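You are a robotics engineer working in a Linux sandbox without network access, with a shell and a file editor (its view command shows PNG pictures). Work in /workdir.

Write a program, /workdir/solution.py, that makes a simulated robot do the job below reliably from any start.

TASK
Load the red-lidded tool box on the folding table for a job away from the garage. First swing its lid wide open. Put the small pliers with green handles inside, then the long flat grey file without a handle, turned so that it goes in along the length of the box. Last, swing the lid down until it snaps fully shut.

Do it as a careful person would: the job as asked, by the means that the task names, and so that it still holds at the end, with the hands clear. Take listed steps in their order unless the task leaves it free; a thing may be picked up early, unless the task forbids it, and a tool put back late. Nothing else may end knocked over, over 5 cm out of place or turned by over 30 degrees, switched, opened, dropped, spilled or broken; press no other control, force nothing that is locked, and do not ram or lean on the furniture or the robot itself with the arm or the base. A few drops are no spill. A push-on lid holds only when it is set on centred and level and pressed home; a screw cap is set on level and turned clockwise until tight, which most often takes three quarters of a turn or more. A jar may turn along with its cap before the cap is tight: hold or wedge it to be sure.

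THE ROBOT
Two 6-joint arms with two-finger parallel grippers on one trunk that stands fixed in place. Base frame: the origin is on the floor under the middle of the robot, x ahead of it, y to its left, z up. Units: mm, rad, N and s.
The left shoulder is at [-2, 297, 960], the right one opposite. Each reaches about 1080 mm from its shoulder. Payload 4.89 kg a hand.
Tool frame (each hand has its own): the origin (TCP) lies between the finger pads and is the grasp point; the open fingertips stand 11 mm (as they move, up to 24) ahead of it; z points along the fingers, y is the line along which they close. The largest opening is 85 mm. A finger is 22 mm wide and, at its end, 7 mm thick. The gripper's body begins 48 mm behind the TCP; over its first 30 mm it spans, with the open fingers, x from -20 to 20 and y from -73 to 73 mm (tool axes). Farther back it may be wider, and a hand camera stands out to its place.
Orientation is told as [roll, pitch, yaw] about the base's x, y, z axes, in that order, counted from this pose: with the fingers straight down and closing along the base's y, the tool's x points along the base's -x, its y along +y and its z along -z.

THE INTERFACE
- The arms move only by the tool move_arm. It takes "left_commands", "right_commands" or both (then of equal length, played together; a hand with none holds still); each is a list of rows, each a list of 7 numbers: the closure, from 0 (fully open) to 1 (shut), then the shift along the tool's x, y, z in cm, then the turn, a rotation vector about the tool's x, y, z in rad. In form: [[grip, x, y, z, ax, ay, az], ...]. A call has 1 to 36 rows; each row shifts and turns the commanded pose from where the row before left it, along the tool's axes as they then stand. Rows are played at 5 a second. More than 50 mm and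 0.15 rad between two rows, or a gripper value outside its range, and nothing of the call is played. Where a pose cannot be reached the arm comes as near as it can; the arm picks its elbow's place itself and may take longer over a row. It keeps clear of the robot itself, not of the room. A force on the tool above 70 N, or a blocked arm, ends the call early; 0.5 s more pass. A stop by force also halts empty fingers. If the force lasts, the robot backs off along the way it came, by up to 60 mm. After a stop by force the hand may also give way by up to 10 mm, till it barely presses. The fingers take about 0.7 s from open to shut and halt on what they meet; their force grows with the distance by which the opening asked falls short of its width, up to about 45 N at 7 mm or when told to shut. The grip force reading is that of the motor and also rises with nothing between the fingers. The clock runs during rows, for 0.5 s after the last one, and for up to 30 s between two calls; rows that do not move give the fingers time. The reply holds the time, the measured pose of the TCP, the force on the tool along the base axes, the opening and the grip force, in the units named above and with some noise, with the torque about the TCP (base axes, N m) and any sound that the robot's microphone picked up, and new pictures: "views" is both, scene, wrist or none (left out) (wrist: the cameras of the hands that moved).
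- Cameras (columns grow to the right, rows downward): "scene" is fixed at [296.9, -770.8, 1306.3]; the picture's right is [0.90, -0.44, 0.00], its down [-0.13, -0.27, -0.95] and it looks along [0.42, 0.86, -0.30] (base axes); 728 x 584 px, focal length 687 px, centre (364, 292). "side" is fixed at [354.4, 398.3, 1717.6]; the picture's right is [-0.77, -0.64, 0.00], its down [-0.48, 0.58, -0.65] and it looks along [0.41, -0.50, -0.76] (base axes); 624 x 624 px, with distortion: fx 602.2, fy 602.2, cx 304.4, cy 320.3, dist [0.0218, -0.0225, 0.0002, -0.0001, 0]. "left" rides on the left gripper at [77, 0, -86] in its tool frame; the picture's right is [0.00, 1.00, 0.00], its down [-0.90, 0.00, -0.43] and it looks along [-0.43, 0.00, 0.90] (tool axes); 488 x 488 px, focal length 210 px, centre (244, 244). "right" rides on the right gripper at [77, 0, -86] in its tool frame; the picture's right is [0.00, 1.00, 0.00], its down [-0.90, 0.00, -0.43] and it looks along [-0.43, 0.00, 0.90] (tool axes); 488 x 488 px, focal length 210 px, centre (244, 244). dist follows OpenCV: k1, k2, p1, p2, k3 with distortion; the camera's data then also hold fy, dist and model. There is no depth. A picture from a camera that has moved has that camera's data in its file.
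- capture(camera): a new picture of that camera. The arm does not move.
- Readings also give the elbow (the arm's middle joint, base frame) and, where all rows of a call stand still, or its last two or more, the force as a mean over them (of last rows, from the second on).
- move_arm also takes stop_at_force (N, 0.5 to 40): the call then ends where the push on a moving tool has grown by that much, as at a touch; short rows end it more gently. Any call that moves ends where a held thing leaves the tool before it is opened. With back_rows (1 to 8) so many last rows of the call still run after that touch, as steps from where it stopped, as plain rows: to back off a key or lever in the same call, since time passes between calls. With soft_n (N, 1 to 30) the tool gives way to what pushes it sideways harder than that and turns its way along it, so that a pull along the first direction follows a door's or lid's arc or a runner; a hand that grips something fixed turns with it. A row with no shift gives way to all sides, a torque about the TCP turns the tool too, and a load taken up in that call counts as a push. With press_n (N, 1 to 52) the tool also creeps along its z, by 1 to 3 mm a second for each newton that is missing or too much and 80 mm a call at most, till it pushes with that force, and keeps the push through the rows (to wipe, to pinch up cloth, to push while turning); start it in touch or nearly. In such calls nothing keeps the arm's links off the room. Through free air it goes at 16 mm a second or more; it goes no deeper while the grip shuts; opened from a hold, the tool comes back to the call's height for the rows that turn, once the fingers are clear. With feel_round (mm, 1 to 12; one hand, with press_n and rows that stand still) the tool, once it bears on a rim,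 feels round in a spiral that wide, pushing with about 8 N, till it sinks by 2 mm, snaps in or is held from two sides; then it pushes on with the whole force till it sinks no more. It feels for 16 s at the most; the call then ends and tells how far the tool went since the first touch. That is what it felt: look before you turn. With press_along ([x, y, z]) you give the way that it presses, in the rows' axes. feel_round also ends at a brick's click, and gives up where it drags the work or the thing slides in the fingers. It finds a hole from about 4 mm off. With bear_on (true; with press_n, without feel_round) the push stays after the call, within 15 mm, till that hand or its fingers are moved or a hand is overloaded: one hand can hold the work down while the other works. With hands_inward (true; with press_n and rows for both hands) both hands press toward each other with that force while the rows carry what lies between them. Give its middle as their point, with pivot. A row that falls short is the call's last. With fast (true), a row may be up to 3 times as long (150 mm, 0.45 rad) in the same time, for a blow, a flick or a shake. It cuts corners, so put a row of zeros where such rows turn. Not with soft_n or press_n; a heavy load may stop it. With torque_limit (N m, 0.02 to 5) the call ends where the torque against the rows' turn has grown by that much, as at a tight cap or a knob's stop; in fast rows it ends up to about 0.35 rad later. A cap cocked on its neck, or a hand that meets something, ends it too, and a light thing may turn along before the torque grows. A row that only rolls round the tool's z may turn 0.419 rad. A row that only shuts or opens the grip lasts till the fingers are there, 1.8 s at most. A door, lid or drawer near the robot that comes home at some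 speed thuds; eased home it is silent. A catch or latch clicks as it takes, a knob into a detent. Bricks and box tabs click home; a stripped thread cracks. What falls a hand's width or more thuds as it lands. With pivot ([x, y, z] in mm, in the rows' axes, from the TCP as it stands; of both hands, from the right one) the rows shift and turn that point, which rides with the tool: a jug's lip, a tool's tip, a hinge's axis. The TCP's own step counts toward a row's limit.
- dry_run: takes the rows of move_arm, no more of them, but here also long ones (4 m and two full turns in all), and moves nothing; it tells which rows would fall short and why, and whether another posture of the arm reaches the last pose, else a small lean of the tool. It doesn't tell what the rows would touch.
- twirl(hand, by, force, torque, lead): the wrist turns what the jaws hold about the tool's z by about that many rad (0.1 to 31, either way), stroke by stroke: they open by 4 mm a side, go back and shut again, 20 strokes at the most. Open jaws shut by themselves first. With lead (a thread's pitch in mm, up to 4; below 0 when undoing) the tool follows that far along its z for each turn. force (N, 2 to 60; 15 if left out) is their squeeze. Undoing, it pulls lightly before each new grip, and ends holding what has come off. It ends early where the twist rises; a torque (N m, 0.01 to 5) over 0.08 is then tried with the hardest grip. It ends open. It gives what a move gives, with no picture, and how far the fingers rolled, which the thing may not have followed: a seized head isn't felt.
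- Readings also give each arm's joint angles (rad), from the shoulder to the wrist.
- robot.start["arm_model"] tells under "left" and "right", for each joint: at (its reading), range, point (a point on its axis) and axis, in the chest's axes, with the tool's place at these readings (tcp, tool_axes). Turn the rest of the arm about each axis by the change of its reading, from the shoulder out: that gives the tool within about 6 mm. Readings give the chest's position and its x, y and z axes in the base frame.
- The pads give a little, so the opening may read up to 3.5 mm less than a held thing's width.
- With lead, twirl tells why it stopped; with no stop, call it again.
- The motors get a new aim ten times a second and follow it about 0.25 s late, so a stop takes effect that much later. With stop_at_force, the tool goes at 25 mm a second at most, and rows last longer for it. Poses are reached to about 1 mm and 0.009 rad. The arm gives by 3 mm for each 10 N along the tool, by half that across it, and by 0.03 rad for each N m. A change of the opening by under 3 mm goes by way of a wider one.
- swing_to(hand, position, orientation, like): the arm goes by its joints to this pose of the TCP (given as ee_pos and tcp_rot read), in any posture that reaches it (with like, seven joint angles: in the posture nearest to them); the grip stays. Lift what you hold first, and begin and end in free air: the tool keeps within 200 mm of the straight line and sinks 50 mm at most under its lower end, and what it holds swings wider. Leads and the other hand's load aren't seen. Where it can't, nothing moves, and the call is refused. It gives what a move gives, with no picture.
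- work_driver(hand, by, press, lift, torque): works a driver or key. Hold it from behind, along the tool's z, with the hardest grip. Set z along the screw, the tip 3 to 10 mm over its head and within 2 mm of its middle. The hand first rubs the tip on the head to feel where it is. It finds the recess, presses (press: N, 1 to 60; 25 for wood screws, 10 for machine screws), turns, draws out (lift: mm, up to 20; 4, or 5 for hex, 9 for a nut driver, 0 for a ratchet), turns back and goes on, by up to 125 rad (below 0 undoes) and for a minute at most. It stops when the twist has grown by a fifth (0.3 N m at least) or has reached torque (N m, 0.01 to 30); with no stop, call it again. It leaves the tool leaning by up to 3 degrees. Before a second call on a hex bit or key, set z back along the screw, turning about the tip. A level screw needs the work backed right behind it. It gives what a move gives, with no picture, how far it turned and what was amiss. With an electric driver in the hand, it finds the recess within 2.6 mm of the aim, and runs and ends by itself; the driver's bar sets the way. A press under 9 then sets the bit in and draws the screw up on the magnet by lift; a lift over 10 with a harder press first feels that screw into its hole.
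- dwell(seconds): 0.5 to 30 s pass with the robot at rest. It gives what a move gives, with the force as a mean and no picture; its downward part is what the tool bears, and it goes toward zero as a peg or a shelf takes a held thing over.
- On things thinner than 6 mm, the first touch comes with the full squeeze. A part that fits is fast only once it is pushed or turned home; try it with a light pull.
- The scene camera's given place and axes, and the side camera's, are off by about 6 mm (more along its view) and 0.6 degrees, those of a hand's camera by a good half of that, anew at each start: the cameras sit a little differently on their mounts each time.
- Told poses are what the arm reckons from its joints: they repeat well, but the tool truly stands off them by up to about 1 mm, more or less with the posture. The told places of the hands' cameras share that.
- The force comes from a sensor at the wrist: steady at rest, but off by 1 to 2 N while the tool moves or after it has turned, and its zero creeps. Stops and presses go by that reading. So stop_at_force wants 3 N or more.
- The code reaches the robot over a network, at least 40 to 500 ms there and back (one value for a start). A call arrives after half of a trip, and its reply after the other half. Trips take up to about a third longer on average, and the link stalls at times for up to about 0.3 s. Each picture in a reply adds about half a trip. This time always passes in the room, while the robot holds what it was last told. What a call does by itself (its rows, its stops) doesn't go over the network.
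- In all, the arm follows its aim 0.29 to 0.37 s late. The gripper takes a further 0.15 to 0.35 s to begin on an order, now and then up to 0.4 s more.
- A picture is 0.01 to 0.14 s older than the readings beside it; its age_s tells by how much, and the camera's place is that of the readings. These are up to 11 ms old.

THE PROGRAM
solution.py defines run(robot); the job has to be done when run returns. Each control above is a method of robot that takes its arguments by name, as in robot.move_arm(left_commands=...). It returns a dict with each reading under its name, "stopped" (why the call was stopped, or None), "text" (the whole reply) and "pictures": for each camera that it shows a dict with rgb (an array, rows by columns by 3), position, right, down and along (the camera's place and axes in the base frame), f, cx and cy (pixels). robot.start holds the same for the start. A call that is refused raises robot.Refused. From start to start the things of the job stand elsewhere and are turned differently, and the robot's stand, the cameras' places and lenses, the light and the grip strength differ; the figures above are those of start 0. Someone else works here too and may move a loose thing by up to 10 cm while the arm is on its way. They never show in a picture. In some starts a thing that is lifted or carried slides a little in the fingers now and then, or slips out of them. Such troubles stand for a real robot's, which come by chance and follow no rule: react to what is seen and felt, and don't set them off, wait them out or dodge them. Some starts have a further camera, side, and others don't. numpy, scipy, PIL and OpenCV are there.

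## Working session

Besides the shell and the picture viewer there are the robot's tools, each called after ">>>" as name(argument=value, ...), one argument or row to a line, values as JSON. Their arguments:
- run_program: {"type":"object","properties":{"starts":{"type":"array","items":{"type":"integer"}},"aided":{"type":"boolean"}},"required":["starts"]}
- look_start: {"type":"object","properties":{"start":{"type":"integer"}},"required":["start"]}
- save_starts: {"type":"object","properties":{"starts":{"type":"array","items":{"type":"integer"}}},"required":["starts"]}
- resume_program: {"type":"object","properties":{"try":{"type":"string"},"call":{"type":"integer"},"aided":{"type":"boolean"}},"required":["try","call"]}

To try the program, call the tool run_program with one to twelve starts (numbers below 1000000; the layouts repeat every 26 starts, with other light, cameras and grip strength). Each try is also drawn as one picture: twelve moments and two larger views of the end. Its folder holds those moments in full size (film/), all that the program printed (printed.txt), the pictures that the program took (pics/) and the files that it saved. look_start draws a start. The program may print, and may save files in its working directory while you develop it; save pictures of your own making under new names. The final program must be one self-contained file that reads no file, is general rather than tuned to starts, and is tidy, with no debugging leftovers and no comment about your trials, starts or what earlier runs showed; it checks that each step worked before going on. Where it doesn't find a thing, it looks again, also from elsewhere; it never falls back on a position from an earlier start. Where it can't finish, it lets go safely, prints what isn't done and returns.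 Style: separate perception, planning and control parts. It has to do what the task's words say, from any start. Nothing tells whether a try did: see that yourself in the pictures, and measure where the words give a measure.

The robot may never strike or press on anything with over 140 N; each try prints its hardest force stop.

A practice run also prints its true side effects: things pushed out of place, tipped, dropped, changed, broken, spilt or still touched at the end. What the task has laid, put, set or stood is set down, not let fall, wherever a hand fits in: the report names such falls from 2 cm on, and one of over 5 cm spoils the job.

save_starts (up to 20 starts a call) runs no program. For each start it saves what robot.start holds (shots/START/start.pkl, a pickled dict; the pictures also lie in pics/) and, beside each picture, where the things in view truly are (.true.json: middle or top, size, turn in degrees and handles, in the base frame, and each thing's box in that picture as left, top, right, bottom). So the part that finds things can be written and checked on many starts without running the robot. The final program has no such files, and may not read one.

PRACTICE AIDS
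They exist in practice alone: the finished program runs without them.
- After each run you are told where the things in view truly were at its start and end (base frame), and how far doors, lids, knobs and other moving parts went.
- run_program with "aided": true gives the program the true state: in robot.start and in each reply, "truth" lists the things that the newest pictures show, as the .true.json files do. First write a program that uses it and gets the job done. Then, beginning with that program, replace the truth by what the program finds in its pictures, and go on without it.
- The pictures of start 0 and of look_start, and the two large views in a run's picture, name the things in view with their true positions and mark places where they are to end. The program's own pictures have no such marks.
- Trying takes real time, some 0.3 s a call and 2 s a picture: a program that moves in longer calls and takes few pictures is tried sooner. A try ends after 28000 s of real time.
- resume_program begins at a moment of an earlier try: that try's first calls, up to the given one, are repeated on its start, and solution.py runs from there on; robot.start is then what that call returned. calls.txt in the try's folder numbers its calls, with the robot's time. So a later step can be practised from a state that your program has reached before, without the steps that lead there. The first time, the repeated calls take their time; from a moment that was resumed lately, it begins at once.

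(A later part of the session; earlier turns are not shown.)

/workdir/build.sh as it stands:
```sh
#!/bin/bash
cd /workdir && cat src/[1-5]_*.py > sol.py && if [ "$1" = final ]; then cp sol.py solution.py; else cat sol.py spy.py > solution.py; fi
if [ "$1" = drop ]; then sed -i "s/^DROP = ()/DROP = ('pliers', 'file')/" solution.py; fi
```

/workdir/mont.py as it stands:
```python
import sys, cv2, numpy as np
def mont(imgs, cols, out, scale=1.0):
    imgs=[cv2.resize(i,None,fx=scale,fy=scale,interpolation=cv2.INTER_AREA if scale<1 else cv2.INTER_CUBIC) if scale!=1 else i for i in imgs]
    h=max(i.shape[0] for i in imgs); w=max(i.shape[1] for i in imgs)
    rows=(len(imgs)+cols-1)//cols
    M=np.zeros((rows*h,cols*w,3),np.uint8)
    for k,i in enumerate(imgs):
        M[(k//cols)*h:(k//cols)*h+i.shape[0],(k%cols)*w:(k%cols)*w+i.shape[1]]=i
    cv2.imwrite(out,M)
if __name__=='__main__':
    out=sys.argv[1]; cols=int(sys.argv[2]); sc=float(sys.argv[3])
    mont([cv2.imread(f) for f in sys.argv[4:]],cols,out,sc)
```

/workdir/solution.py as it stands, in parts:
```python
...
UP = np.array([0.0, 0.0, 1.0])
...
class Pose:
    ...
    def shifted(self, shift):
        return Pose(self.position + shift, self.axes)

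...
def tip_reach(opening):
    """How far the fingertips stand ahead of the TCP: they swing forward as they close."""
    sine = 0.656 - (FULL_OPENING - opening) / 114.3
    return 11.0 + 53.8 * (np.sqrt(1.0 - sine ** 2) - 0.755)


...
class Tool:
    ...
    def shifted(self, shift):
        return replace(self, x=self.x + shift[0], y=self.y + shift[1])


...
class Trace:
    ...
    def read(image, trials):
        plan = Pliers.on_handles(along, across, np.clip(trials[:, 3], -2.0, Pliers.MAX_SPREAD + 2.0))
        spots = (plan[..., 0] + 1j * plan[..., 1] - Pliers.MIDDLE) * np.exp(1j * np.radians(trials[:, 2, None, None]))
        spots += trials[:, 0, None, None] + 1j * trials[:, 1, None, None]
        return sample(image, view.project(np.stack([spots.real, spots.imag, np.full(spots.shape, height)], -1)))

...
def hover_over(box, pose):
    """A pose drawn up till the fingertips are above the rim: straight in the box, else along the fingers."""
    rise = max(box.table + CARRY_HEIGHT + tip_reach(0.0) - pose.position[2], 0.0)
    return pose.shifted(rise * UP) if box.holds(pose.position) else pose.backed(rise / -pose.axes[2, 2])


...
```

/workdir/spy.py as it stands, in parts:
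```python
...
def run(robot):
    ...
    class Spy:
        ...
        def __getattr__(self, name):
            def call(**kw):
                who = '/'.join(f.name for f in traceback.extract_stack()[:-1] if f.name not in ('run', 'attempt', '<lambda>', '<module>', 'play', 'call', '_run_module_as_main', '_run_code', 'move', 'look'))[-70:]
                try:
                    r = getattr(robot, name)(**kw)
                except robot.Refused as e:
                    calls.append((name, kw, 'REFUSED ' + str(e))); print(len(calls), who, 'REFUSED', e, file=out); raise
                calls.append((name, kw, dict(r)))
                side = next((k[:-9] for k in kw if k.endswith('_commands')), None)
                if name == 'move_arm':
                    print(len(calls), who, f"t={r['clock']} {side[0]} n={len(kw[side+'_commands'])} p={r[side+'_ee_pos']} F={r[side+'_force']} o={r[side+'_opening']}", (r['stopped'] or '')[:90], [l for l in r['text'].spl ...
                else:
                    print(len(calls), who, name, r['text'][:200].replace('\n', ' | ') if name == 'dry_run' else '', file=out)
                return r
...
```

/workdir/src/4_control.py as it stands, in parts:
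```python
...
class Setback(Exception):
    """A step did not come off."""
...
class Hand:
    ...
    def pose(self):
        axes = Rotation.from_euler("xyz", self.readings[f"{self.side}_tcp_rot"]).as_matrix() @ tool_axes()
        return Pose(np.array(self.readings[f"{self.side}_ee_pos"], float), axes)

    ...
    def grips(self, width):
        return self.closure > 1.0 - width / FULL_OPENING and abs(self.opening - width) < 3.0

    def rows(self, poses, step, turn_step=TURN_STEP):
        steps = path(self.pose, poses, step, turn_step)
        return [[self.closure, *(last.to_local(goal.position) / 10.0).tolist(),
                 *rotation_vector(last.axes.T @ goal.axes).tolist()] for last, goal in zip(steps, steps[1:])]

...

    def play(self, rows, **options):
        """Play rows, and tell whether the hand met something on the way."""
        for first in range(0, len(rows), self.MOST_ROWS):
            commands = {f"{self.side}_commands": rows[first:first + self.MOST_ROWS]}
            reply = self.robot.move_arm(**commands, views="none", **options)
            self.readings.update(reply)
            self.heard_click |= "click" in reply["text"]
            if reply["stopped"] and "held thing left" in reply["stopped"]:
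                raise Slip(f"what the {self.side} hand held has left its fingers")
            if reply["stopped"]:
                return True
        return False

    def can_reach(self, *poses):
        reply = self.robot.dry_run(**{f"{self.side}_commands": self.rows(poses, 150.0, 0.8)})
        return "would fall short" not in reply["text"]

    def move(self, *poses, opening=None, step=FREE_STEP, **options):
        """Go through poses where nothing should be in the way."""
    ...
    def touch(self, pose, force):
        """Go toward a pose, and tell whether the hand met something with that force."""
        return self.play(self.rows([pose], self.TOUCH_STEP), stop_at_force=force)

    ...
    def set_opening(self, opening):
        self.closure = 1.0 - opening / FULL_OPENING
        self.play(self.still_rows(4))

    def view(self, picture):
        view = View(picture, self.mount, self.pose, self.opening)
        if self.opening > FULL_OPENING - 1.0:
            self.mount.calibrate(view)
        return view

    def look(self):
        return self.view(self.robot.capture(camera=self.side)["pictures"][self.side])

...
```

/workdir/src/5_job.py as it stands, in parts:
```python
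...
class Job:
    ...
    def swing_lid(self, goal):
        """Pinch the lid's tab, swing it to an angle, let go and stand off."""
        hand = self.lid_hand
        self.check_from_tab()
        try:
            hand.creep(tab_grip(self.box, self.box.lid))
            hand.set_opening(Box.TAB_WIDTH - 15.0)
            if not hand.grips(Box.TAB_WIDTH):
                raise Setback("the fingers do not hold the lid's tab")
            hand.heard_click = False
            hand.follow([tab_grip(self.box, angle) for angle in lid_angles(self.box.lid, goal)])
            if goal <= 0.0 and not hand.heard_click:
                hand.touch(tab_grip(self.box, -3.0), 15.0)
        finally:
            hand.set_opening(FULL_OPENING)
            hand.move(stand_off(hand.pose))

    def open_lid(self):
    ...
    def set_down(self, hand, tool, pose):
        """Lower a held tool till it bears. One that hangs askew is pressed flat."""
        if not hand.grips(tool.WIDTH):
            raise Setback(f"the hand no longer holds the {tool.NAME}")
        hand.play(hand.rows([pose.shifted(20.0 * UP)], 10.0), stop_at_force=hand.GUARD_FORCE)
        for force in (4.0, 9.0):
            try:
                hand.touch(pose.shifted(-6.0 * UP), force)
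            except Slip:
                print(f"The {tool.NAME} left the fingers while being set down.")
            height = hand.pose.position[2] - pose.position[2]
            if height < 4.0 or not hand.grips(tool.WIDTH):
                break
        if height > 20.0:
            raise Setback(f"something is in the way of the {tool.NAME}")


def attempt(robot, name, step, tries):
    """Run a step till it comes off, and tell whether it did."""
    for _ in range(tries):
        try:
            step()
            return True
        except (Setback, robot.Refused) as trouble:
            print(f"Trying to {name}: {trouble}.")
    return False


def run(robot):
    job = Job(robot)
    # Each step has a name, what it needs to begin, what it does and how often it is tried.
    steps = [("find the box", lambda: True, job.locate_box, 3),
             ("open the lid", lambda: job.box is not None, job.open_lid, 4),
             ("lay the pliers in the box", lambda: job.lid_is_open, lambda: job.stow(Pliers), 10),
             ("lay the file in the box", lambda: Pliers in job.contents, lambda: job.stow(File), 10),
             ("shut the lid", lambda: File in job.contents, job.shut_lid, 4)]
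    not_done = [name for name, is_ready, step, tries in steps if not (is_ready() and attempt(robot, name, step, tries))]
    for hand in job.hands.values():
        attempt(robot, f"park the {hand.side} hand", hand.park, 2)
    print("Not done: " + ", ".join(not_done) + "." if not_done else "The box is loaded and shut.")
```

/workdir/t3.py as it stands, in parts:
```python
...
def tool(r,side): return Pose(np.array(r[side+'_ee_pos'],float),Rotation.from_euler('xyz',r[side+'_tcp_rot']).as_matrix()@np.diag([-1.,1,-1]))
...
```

```bash
cd /workdir && python - <<'E'
p='src/4_control.py'; s=open(p).read()
s=s.replace('''    def play(self, rows, **options):''','''    def ask(self, control, **arguments):
        try:
            return control(**arguments)
        except self.robot.Refused as refusal:
            raise Setback(f"the robot refused a call ({refusal})") from refusal

    def play(self, rows, **options):''')
s=s.replace('reply = self.robot.move_arm(**commands, views="none", **options)','reply = self.ask(self.robot.move_arm, **commands, views="none", **options)')
s=s.replace('reply = self.robot.dry_run(**{f"{self.side}_commands": self.rows(poses, 150.0, 0.8)})','reply = self.ask(self.robot.dry_run, **{f"{self.side}_commands": self.rows(poses, 150.0, 0.8)})')
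s=s.replace('self.view(self.robot.capture(camera=self.side)["pictures"][self.side])','self.view(self.ask(self.robot.capture, camera=self.side)["pictures"][self.side])')
open(p,'w').write(s)
p='src/5_job.py'; s=open(p).read()
s=s.replace('''        finally:
            hand.set_opening(tool.WIDTH + 9.0)
            hand.move(hover_over(self.box, hand.pose), step=hand.LOADED_STEP)
''','''        finally:
            self.let_go(hand, tool)
''')
s=s.replace('''            raise Setback(f"something is in the way of the {tool.NAME}")
''','''            raise Setback(f"something is in the way of the {tool.NAME}")

    def let_go(self, hand, tool):
        """Open the fingers and rise. A tool that is still held up is first lowered onto what lies below."""
        height = hand.pose.position[2] - tip_reach(tool.WIDTH) - self.box.table
        if hand.grips(tool.WIDTH) and height > 30.0:
            hand.touch(hand.pose.shifted(-height * UP), hand.GUARD_FORCE)
        hand.set_opening(tool.WIDTH + 9.0)
        hand.move(hover_over(self.box, hand.pose), step=hand.LOADED_STEP)
''')
s=s.replace("def attempt(robot, name, step, tries):","def attempt(name, step, tries):")
s=s.replace("except (Setback, robot.Refused) as trouble:","except Setback as trouble:")
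s=s.replace("attempt(robot, name, step, tries))]","attempt(name, step, tries))]").replace('attempt(robot, f"park','attempt(f"park')
open(p,'w').write(s)
s=open('spy.py').read().replace("'play', 'call',","'play', 'ask', 'call',"); open('spy.py','w').write(s)
E
./build.sh final; python -c "import solution"; awk 'length>120{print FILENAME": "FNR}' solution.py; python -m pyflakes solution.py 2>&1 | head; python - <<'E'
import ast,re
src=open('/workdir/solution.py').read(); t=ast.parse(src)
names=set()
for n in ast.walk(t):
    if isinstance(n,(ast.FunctionDef,ast.ClassDef)): names.add(n.name)
    if isinstance(n,ast.Name) and isinstance(n.ctx,ast.Store): names.add(n.id)
    if isinstance(n,ast.Attribute) and isinstance(n.ctx,ast.Store): names.add(n.attr)
print([x for x in names if len(re.findall(r'\b'+x+r'\b',src))<2])
E
sed -n '/^class Job/,$p' solution.py | sed -n '100,200p'
```

```text
python3.13: No module named pyflakes
[]
            self.check_from_tab()
        if not self.lid_is_open:
            raise Setback(f"the lid stands at {self.box.lid:.0f} degrees")

    def shut_lid(self):
        hand = self.lid_hand
        self.check_from_afar()
        hand.heard_click = False
        if self.box.lid > 5.0:
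            self.swing_lid(0.0)
            self.box = replace(self.box, lid=0.0)
        if not hand.heard_click:
            self.press_lid()
        self.check_from_tab()
        if self.box.lid > (1.5 if hand.heard_click else 0.6):
            raise Setback("the lid has not snapped shut")

    def press_lid(self):
        """Press on the front of a lid that rests on its catch."""
        hand, aslant = self.lid_hand, viewpoint(self.box, (-200.0, 0.0, 250.0), 45.0)
        top = self.box.lid_frame.to_base(Box.LID_MIDDLE + (-75.0, 0.0, Box.LID_HALF[2]))
        pose = standing_pose(top, 0.0, self.box.yaw)
        hand.move(aslant, pose.backed(50.0), opening=0.0)
        hand.touch(pose.backed(-20.0), 20.0)
        hand.move(pose.backed(50.0), aslant)

    # ---- the tools ---------------------------------------------------------------------

    def stow(self, kind):
        """Lay a tool in the box and see it there. One that has slipped in is picked up and laid anew."""
        if kind in self.begun:
            if self.check_from_afar():
                self.check_from_tab()
            if not self.lid_is_open:
                self.open_lid()
        self.begun.add(kind)
        for _ in range(5):
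            hand, view, tool = self.search(kind)
            if kind in self.contents:
                if kind in self.laid:
                    return
                if not self.tries_inside[kind]:
                    print(f"Not laid by hand, but left in the box after a slip: the {kind.NAME}.")
                    return
                self.tries_inside[kind] -= 1
            clutter = Clutter(view, self.box, tool, self.contents_but(tool))
            grasps = plan_grasps(tool, self.box, clutter, self.failed_grasps)
            if grasps:
                self.transfer(hand, tool, *self.choose_way(hand, tool, grasps))
            else:
                self.drag_clear(hand, tool, clutter)
        raise Setback(f"still no {kind.NAME} laid in the box")

    def hand_for(self, kind, point):
        """The hand that needs to stretch least to bring a tool from a point into the box."""
        leeway = Box.HALF[1] - 20.0 - kind(0.0, 0.0, 0.0, 0.0).half_length
        goal = self.box.frame.to_base([0.0, np.clip(self.box.frame.to_local(point)[1], -leeway, leeway), 0.0])

        def stretch(hand):
            return max(np.linalg.norm(end[:2] - hand.shoulder) for end in (point, goal))

        return min(self.hands.values(), key=lambda hand: (hand is self.falls_short.get(kind), stretch(hand)))

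    def search(self, kind):
        """Look down from one place after another, till a tool is seen from right above it."""
        spots = [self.box.frame.to_base([*spot, 0.0]) for spot in SEARCH_SPOTS]
        if kind in self.last_seen:
            spots.insert(0, self.last_seen[kind])
        for _ in range(2 * len(SEARCH_SPOTS)):
            if not spots:
                break
            spot = spots.pop(0)
            hand, pose = self.use(self.hand_for(kind, spot)), viewpoint_over(self.box, spot)
            if not hand.can_reach(pose):
                continue
            view = hand.look_from(pose)
            tool = self.make_out(kind, view, spot)
            if tool is None:
                continue
            self.note(tool)
            if np.linalg.norm(viewpoint_over(self.box, tool.middle).position - pose.position) < 70.0:
                return hand, view, tool
            spots.insert(0, tool.middle)
        raise Setback(f"no {kind.NAME} to be seen")

    def make_out(self, kind, view, spot):
        """A tool as a view shows it: in the box, if it has been lifted, or else on the table round a spot."""
        tool = None
        if kind in self.lifted:
            tool = find_tool(kind, view, self.box, True, self.box.frame.position, 180.0)
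        return tool or find_tool(kind, view, self.box, False, spot, 300.0)

    def note(self, tool):
        """Keep in mind where a tool lies."""
        self.last_seen[type(tool)] = tool.middle
        self.contents.pop(type(tool), None)
        if self.box.holds(tool.middle):
            self.contents[type(tool)] = tool

    def contents_but(self, tool):
        return [other for kind, other in self.contents.items() if kind is not type(tool)]
```

>>> run_program(
  starts=[64,65,66,67,68,69,70,71,72,73,74,75],
)

```text
start 64: the program ran to its end; ended at 186 s after 83 calls; force stops 0; side effects: none; picture: runs/018_start64/film.png
truly, at the start (base frame, mm): tool box lid middle [773.0, -152.0, 907.0], turned to -0.0 degrees (shut 0.0, open 105.0); small pliers middle [672.0, 113.0, 746.0], turned 113.0 degrees; tool box middle [775.0, -152.0, 802.0], turned -90.0 degrees; flat file middle [579.0, 47.0, 742.0], turned -95.0 degrees
truly, at the end (base frame, mm): tool box lid middle [774.0, -152.0, 907.0], turned to -0.0 degrees (shut 0.0, open 105.0); small pliers middle [818.0, -48.0, 751.0], turned -89.0 degrees; tool box middle [776.0, -152.0, 802.0], turned -90.0 degrees; flat file middle [762.0, -175.0, 747.0], turned -90.0 degrees
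truly, parts that move: tool box lid turns from 0 (shut) to 105 (open) degrees: -0 at the start, -0 to 105 on the way, -0 at the end; small pliers handle turns from 0 (shut) to -28 (open) degrees: 0 at the start, -4.5 to 0 on the way, -4.1 at the end; circlip pliers handle turns from 0 (shut) to -28 (open) degrees: -0 at the start, -0 to -0 on the way, -0 at the end; grinding disc turns from 0 (shut) to 360 (open) degrees: -0 at the start, -0 to -0 on the way, -0 at the end; locking pliers lever turns from 0 (shut) to -25 (open) degrees: -0 at the start, -0 to -0 on the way, -0 at the end
Trying to lay the pliers in the box: the hand is no longer over the pliers.
The box is loaded and shut.

start 65: the program ran to its end; ended at 211 s after 86 calls; force stops 0; side effects: none; picture: runs/018_start65/film.png
truly, at the start (base frame, mm): tool box lid middle [773.0, -103.0, 907.0], turned to -0.0 degrees (shut 0.0, open 105.0); small pliers middle [672.0, 163.0, 746.0], turned 113.0 degrees; tool box middle [775.0, -103.0, 802.0], turned -90.0 degrees; flat file middle [582.0, -53.0, 742.0], turned -87.0 degrees
truly, at the end (base frame, mm): tool box lid middle [775.0, -102.0, 907.0], turned to -0.0 degrees (shut 0.0, open 105.0); small pliers middle [805.0, -10.0, 751.0], turned 91.0 degrees; tool box middle [776.0, -102.0, 802.0], turned -90.0 degrees; flat file middle [762.0, -125.0, 747.0], turned -90.0 degrees
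truly, parts that move: tool box lid turns from 0 (shut) to 105 (open) degrees: -0 at the start, -0 to 105 on the way, -0 at the end; small pliers handle turns from 0 (shut) to -28 (open) degrees: 0 at the start, -0.8 to 0 on the way, -0.8 at the end; circlip pliers handle turns from 0 (shut) to -28 (open) degrees: -0 at the start, -0 to -0 on the way, -0 at the end; grinding disc turns from 0 (shut) to 360 (open) degrees: -0 at the start, -0 to -0 on the way, -0 at the end; locking pliers lever turns from 0 (shut) to -25 (open) degrees: -0 at the start, -0 to -0 on the way, -0 at the end
Trying to lay the pliers in the box: the hand is no longer over the pliers.
The box is loaded and shut.

start 66: the program ran to its end; ended at 319 s after 150 calls; force stops 0; side effects: none; picture: runs/018_start66/film.png
truly, at the start (base frame, mm): tool box lid middle [773.0, -152.0, 907.0], turned to -0.0 degrees (shut 0.0, open 105.0); small pliers middle [672.0, 113.0, 746.0], turned 113.0 degrees; tool box middle [775.0, -152.0, 802.0], turned -90.0 degrees; flat file middle [583.0, 145.0, 742.0], turned 96.0 degrees
truly, at the end (base frame, mm): tool box lid middle [775.0, -153.0, 907.0], turned to -0.0 degrees (shut 0.0, open 105.0); small pliers middle [803.0, -108.0, 751.0], turned 91.0 degrees; tool box middle [776.0, -153.0, 802.0], turned -90.0 degrees; flat file middle [756.0, -141.0, 747.0], turned 90.0 degrees
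truly, parts that move: tool box lid turns from 0 (shut) to 105 (open) degrees: -0 at the start, -0 to 105 on the way, -0 at the end; small pliers handle turns from 0 (shut) to -28 (open) degrees: 0 at the start, -1.2 to 0 on the way, -0.4 at the end; circlip pliers handle turns from 0 (shut) to -28 (open) degrees: -0 at the start, -0 to -0 on the way, -0 at the end; grinding disc turns from 0 (shut) to 360 (open) degrees: -0 at the start, -0 to -0 on the way, -0 at the end; locking pliers lever turns from 0 (shut) to -25 (open) degrees: -0 at the start, -0 to -0 on the way, -0 at the end
Trying to lay the file in the box: what the right hand held has left its fingers.
Trying to lay the file in the box: what the right hand held has left its fingers.
Trying to lay the file in the box: what the right hand held has left its fingers.
Trying to lay the file in the box: what the right hand held has left its fingers.
The box is loaded and shut.

start 67: the program ran to its end; ended at 564 s after 375 calls; force stops 0; side effects: none; picture: runs/018_start67/film.png
truly, at the start (base frame, mm): tool box lid middle [760.0, -180.0, 907.0], turned to -0.0 degrees (shut 0.0, open 105.0); small pliers middle [672.0, 113.0, 746.0], turned 113.0 degrees; tool box middle [761.0, -180.0, 801.0], turned -87.0 degrees; flat file middle [631.0, 10.0, 742.0], turned -91.0 degrees
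truly, at the end (base frame, mm): tool box lid middle [936.0, -174.0, 957.0], turned to 105.0 degrees (shut 0.0, open 105.0); small pliers middle [787.0, -132.0, 750.0], turned 93.0 degrees; tool box middle [761.0, -181.0, 802.0], turned -87.0 degrees; flat file middle [631.0, 9.0, 742.0], turned -90.0 degrees
truly, parts that move: tool box lid turns from 0 (shut) to 105 (open) degrees: -0 at the start, -0 to 105 on the way, 105 at the end; small pliers handle turns from 0 (shut) to -28 (open) degrees: 0 at the start, -0.5 to 0 on the way, 0 at the end; grinding disc turns from 0 (shut) to 360 (open) degrees: -0 at the start, -0 to -0 on the way, -0 at the end; locking pliers lever turns from 0 (shut) to -25 (open) degrees: -0 at the start, -0 to -0 on the way, -0 at the end; circlip pliers handle turns from 0 (shut) to -28 (open) degrees: -0 at the start, -0 to -0 on the way, -0 at the end
Trying to lay the pliers in the box: what the right hand held has left its fingers.
Trying to lay the file in the box: no file to be seen.
Trying to lay the file in the box: no file to be seen.
Trying to lay the file in the box: no file to be seen.
Trying to lay the file in the box: no file to be seen.
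Trying to lay the file in the box: no file to be seen.
Trying to lay the file in the box: no file to be seen.
Trying to lay the file in the box: no file to be seen.
Trying to lay the file in the box: no file to be seen.
Trying to lay the file in the box: no file to be seen.
Trying to lay the file in the box: no file to be seen.
Not done: lay the file in the box, shut the lid.

start 68: the program ran to its end; ended at 223 s after 94 calls; force stops 0; side effects: none; picture: runs/018_start68/film.png
truly, at the start (base frame, mm): tool box lid middle [823.0, -152.0, 907.0], turned to -0.0 degrees (shut 0.0, open 105.0); small pliers middle [722.0, 113.0, 746.0], turned 113.0 degrees; tool box middle [825.0, -152.0, 802.0], turned -90.0 degrees; flat file middle [624.0, -74.0, 742.0], turned -92.0 degrees
truly, at the end (base frame, mm): tool box lid middle [826.0, -150.0, 907.0], turned to -0.0 degrees (shut 0.0, open 105.0); small pliers middle [857.0, -98.0, 751.0], turned 90.0 degrees; tool box middle [827.0, -150.0, 802.0], turned -90.0 degrees; flat file middle [810.0, -158.0, 747.0], turned -90.0 degrees
truly, parts that move: tool box lid turns from 0 (shut) to 105 (open) degrees: -0 at the start, -0 to 105 on the way, -0 at the end; small pliers handle turns from 0 (shut) to -28 (open) degrees: 0 at the start, -1.2 to 0 on the way, -1.1 at the end; circlip pliers handle turns from 0 (shut) to -28 (open) degrees: -0 at the start, -0 to -0 on the way, -0 at the end; grinding disc turns from 0 (shut) to 360 (open) degrees: -0 at the start, -0 to -0 on the way, -0 at the end; locking pliers lever turns from 0 (shut) to -25 (open) degrees: -0 at the start, -0 to -0 on the way, -0 at the end
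Trying to lay the file in the box: the hand is no longer over the file.
The box is loaded and shut.

start 69: the program ran to its end; ended at 216 s after 92 calls; force stops 0; side effects: none; picture: runs/018_start69/film.png
truly, at the start (base frame, mm): tool box lid middle [803.0, -122.0, 907.0], turned to -0.0 degrees (shut 0.0, open 105.0); small pliers middle [722.0, 163.0, 746.0], turned 113.0 degrees; tool box middle [804.0, -122.0, 801.0], turned -89.0 degrees; flat file middle [630.0, 61.0, 742.0], turned -100.0 degrees
truly, at the end (base frame, mm): tool box lid middle [804.0, -120.0, 907.0], turned to -0.0 degrees (shut 0.0, open 105.0); small pliers middle [832.0, -70.0, 750.0], turned 92.0 degrees; tool box middle [805.0, -120.0, 801.0], turned -89.0 degrees; flat file middle [791.0, -160.0, 746.0], turned -88.0 degrees
truly, parts that move: tool box lid turns from 0 (shut) to 105 (open) degrees: -0 at the start, -0 to 105 on the way, -0 at the end; small pliers handle turns from 0 (shut) to -28 (open) degrees: 0 at the start, -1.7 to 0 on the way, -1.1 at the end; grinding disc turns from 0 (shut) to 360 (open) degrees: -0 at the start, -0 to -0 on the way, -0 at the end; locking pliers lever turns from 0 (shut) to -25 (open) degrees: -0 at the start, -0 to -0 on the way, -0 at the end; circlip pliers handle turns from 0 (shut) to -28 (open) degrees: -0 at the start, -0 to -0 on the way, -0 at the end
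Trying to lay the pliers in the box: what the left hand held has left its fingers.
The box is loaded and shut.

start 70: the program ran to its end; ended at 164 s after 72 calls; force stops 0; side effects: none; picture: runs/018_start70/film.png
truly, at the start (base frame, mm): tool box lid middle [773.0, -52.0, 907.0], turned to -0.0 degrees (shut 0.0, open 105.0); small pliers middle [672.0, 213.0, 746.0], turned 113.0 degrees; tool box middle [775.0, -52.0, 802.0], turned -90.0 degrees; flat file middle [602.0, 122.0, 742.0], turned -89.0 degrees
truly, at the end (base frame, mm): tool box lid middle [775.0, -52.0, 907.0], turned to -0.0 degrees (shut 0.0, open 105.0); small pliers middle [808.0, -5.0, 751.0], turned 91.0 degrees; tool box middle [777.0, -52.0, 802.0], turned -90.0 degrees; flat file middle [764.0, -77.0, 747.0], turned -89.0 degrees
truly, parts that move: tool box lid turns from 0 (shut) to 105 (open) degrees: -0 at the start, -0 to 105 on the way, -0 at the end; small pliers handle turns from 0 (shut) to -28 (open) degrees: 0 at the start, -1.6 to 0 on the way, -1.6 at the end; circlip pliers handle turns from 0 (shut) to -28 (open) degrees: -0 at the start, -0 to -0 on the way, -0 at the end; grinding disc turns from 0 (shut) to 360 (open) degrees: -0 at the start, -0 to -0 on the way, -0 at the end; locking pliers lever turns from 0 (shut) to -25 (open) degrees: -0 at the start, -0 to -0 on the way, -0 at the end
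The box is loaded and shut.

start 71: the program ran to its end; ended at 188 s after 89 calls; force stops 0; side effects: none; picture: runs/018_start71/film.png
truly, at the start (base frame, mm): tool box lid middle [773.0, -152.0, 907.0], turned to -0.0 degrees (shut 0.0, open 105.0); small pliers middle [672.0, 113.0, 746.0], turned 113.0 degrees; tool box middle [775.0, -152.0, 802.0], turned -90.0 degrees; flat file middle [576.0, -30.0, 742.0], turned -91.0 degrees
truly, at the end (base frame, mm): tool box lid middle [775.0, -152.0, 907.0], turned to -0.0 degrees (shut 0.0, open 105.0); small pliers middle [805.0, -102.0, 751.0], turned 91.0 degrees; tool box middle [776.0, -152.0, 802.0], turned -90.0 degrees; flat file middle [760.0, -176.0, 747.0], turned -90.0 degrees
truly, parts that move: tool box lid turns from 0 (shut) to 105 (open) degrees: -0 at the start, -0 to 105 on the way, -0 at the end; small pliers handle turns from 0 (shut) to -28 (open) degrees: 0 at the start, -0.5 to 0 on the way, -0.2 at the end; circlip pliers handle turns from 0 (shut) to -28 (open) degrees: -0 at the start, -0 to -0 on the way, -0 at the end; grinding disc turns from 0 (shut) to 360 (open) degrees: -0 at the start, -0 to -0 on the way, -0 at the end; locking pliers lever turns from 0 (shut) to -25 (open) degrees: -0 at the start, -0 to -0 on the way, -0 at the end
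Trying to lay the pliers in the box: what the right hand held has left its fingers.
The box is loaded and shut.

start 72: the program ran to its end; ended at 184 s after 86 calls; force stops 0; side effects: none; picture: runs/018_start72/film.png
truly, at the start (base frame, mm): tool box lid middle [773.0, -103.0, 907.0], turned to -0.0 degrees (shut 0.0, open 105.0); small pliers middle [672.0, 163.0, 746.0], turned 113.0 degrees; tool box middle [775.0, -103.0, 802.0], turned -90.0 degrees; flat file middle [588.0, 22.0, 742.0], turned -92.0 degrees
truly, at the end (base frame, mm): tool box lid middle [774.0, -103.0, 907.0], turned to -0.0 degrees (shut 0.0, open 105.0); small pliers middle [806.0, -12.0, 751.0], turned 91.0 degrees; tool box middle [776.0, -103.0, 802.0], turned -90.0 degrees; flat file middle [762.0, -113.0, 747.0], turned -90.0 degrees
truly, parts that move: tool box lid turns from 0 (shut) to 105 (open) degrees: -0 at the start, -0 to 105 on the way, -0 at the end; small pliers handle turns from 0 (shut) to -28 (open) degrees: 0 at the start, -2 to 0 on the way, -1.9 at the end; circlip pliers handle turns from 0 (shut) to -28 (open) degrees: -0 at the start, -0 to -0 on the way, -0 at the end; grinding disc turns from 0 (shut) to 360 (open) degrees: -0 at the start, -0 to -0 on the way, -0 at the end; locking pliers lever turns from 0 (shut) to -25 (open) degrees: -0 at the start, -0 to -0 on the way, -0 at the end
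Trying to lay the pliers in the box: the hand is no longer over the pliers.
The box is loaded and shut.

start 73: the program ran to its end; ended at 174 s after 72 calls; force stops 0; side effects: none; picture: runs/018_start73/film.png
truly, at the start (base frame, mm): tool box lid middle [823.0, -103.0, 907.0], turned to -0.0 degrees (shut 0.0, open 105.0); small pliers middle [722.0, 163.0, 746.0], turned 113.0 degrees; tool box middle [825.0, -103.0, 802.0], turned -90.0 degrees; flat file middle [645.0, -84.0, 742.0], turned -94.0 degrees
truly, at the end (base frame, mm): tool box lid middle [825.0, -100.0, 907.0], turned to -0.0 degrees (shut 0.0, open 105.0); small pliers middle [856.0, -51.0, 751.0], turned 90.0 degrees; tool box middle [827.0, -100.0, 802.0], turned -91.0 degrees; flat file middle [808.0, -111.0, 747.0], turned -91.0 degrees
truly, parts that move: tool box lid turns from 0 (shut) to 105 (open) degrees: -0 at the start, -0 to 105 on the way, -0 at the end; small pliers handle turns from 0 (shut) to -28 (open) degrees: 0 at the start, -2.3 to 0 on the way, -1.4 at the end; circlip pliers handle turns from 0 (shut) to -28 (open) degrees: -0 at the start, -0 to -0 on the way, -0 at the end; grinding disc turns from 0 (shut) to 360 (open) degrees: -0 at the start, -0 to -0 on the way, -0 at the end; locking pliers lever turns from 0 (shut) to -25 (open) degrees: -0 at the start, -0 to -0 on the way, -0 at the end
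The box is loaded and shut.

start 74: the program ran to its end; ended at 203 s after 90 calls; force stops 0; side effects: flat file was let fall 5 cm into its place; picture: runs/018_start74/film.png
truly, at the start (base frame, mm): tool box lid middle [773.0, -103.0, 907.0], turned to -0.0 degrees (shut 0.0, open 105.0); small pliers middle [672.0, 163.0, 746.0], turned 113.0 degrees; tool box middle [775.0, -103.0, 802.0], turned -90.0 degrees; flat file middle [582.0, 14.0, 742.0], turned -101.0 degrees
truly, at the end (base frame, mm): tool box lid middle [777.0, -102.0, 907.0], turned to -0.0 degrees (shut 0.0, open 105.0); small pliers middle [808.0, -54.0, 751.0], turned 91.0 degrees; tool box middle [778.0, -102.0, 802.0], turned -90.0 degrees; flat file middle [765.0, -127.0, 747.0], turned -90.0 degrees
truly, parts that move: tool box lid turns from 0 (shut) to 105 (open) degrees: -0 at the start, -0 to 105 on the way, -0 at the end; small pliers handle turns from 0 (shut) to -28 (open) degrees: 0 at the start, -1.2 to 0 on the way, -0.7 at the end; circlip pliers handle turns from 0 (shut) to -28 (open) degrees: -0 at the start, -0 to -0 on the way, -0 at the end; grinding disc turns from 0 (shut) to 360 (open) degrees: -0 at the start, -0 to -0 on the way, -0 at the end; locking pliers lever turns from 0 (shut) to -25 (open) degrees: -0 at the start, -0 to -0 on the way, -0 at the end
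Trying to lay the file in the box: what the right hand held has left its fingers.
The box is loaded and shut.

start 75: the program ran to its end; ended at 178 s after 82 calls; force stops 0; side effects: none; picture: runs/018_start75/film.png
truly, at the start (base frame, mm): tool box lid middle [756.0, -79.0, 907.0], turned to -0.0 degrees (shut 0.0, open 105.0); small pliers middle [672.0, 213.0, 746.0], turned 113.0 degrees; tool box middle [757.0, -79.0, 801.0], turned -91.0 degrees; flat file middle [631.0, 109.0, 742.0], turned -91.0 degrees
truly, at the end (base frame, mm): tool box lid middle [756.0, -79.0, 907.0], turned to -0.0 degrees (shut 0.0, open 105.0); small pliers middle [785.0, -31.0, 750.0], turned 90.0 degrees; tool box middle [757.0, -79.0, 801.0], turned -91.0 degrees; flat file middle [737.0, -118.0, 746.0], turned -91.0 degrees
truly, parts that move: tool box lid turns from 0 (shut) to 105 (open) degrees: -0 at the start, -0 to 105 on the way, -0 at the end; small pliers handle turns from 0 (shut) to -28 (open) degrees: 0 at the start, -0.1 to 0 on the way, -0.1 at the end; grinding disc turns from 0 (shut) to 360 (open) degrees: -0 at the start, -0 to -0 on the way, -0 at the end; locking pliers lever turns from 0 (shut) to -25 (open) degrees: -0 at the start, -0 to -0 on the way, -0 at the end; circlip pliers handle turns from 0 (shut) to -28 (open) degrees: -0 at the start, -0 to -0 on the way, -0 at the end
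The box is loaded and shut.
```

```bash
cd /workdir; ls runs/018_start67/pics | head -40 | tr '\n' ' '; cat runs/018_start67/pics/$(ls runs/018_start67/pics | grep json | sed -n 10p); python - <<'E'
import glob,cv2
from mont import mont
fs=sorted(glob.glob('/workdir/runs/018_start67/pics/*right.png'))
print(len(fs),[f[-14:] for f in fs[:20]])
mont([cv2.imread(f)[:380] for f in (fs[1],*fs[11:16])],3,'v/a.png')
E
```

```text
000_left.json 000_left.png 000_right.json 000_right.png 000_scene.json 000_scene.png 000_side.json 000_side.png 004_right.json 004_right.png 006_right.json 006_right.png 009_right.json 009_right.png 011_right.json 011_right.png 021_right.json 021_right.png 025_right.json 025_right.png 032_right.json 032_right.png 045_right.json 045_right.png 048_right.json 048_right.png 055_right.json 055_right.png 073_right.json 073_right.png 077_right.json 077_right.png 080_right.json 080_right.png 084_right.json 084_right.png 087_right.json 087_right.png 091_right.json 091_right.png {"position": [571.0, 132.4, 1089.5], "right": [-0.0391, 0.9992, 0.0017], "down": [0.9017, 0.0346, 0.4309], "along": [0.4304, 0.0183, -0.9024], "f": 209.8, "cx": 244.0, "cy": 244.0, "age_s": 0.034}121 ['/000_right.png', '/004_right.png', '/006_right.png', '/009_right.png', '/011_right.png', '/021_right.png', '/025_right.png', '/032_right.png', '/045_right.png', '/048_right.png', '/055_right.png', '/073_right.png', '/077_right.png', '/080_right.png', '/084_right.png', '/087_right.png', '/091_right.png', '/094_right.png', '/098_right.png', '/101_right.png']
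```

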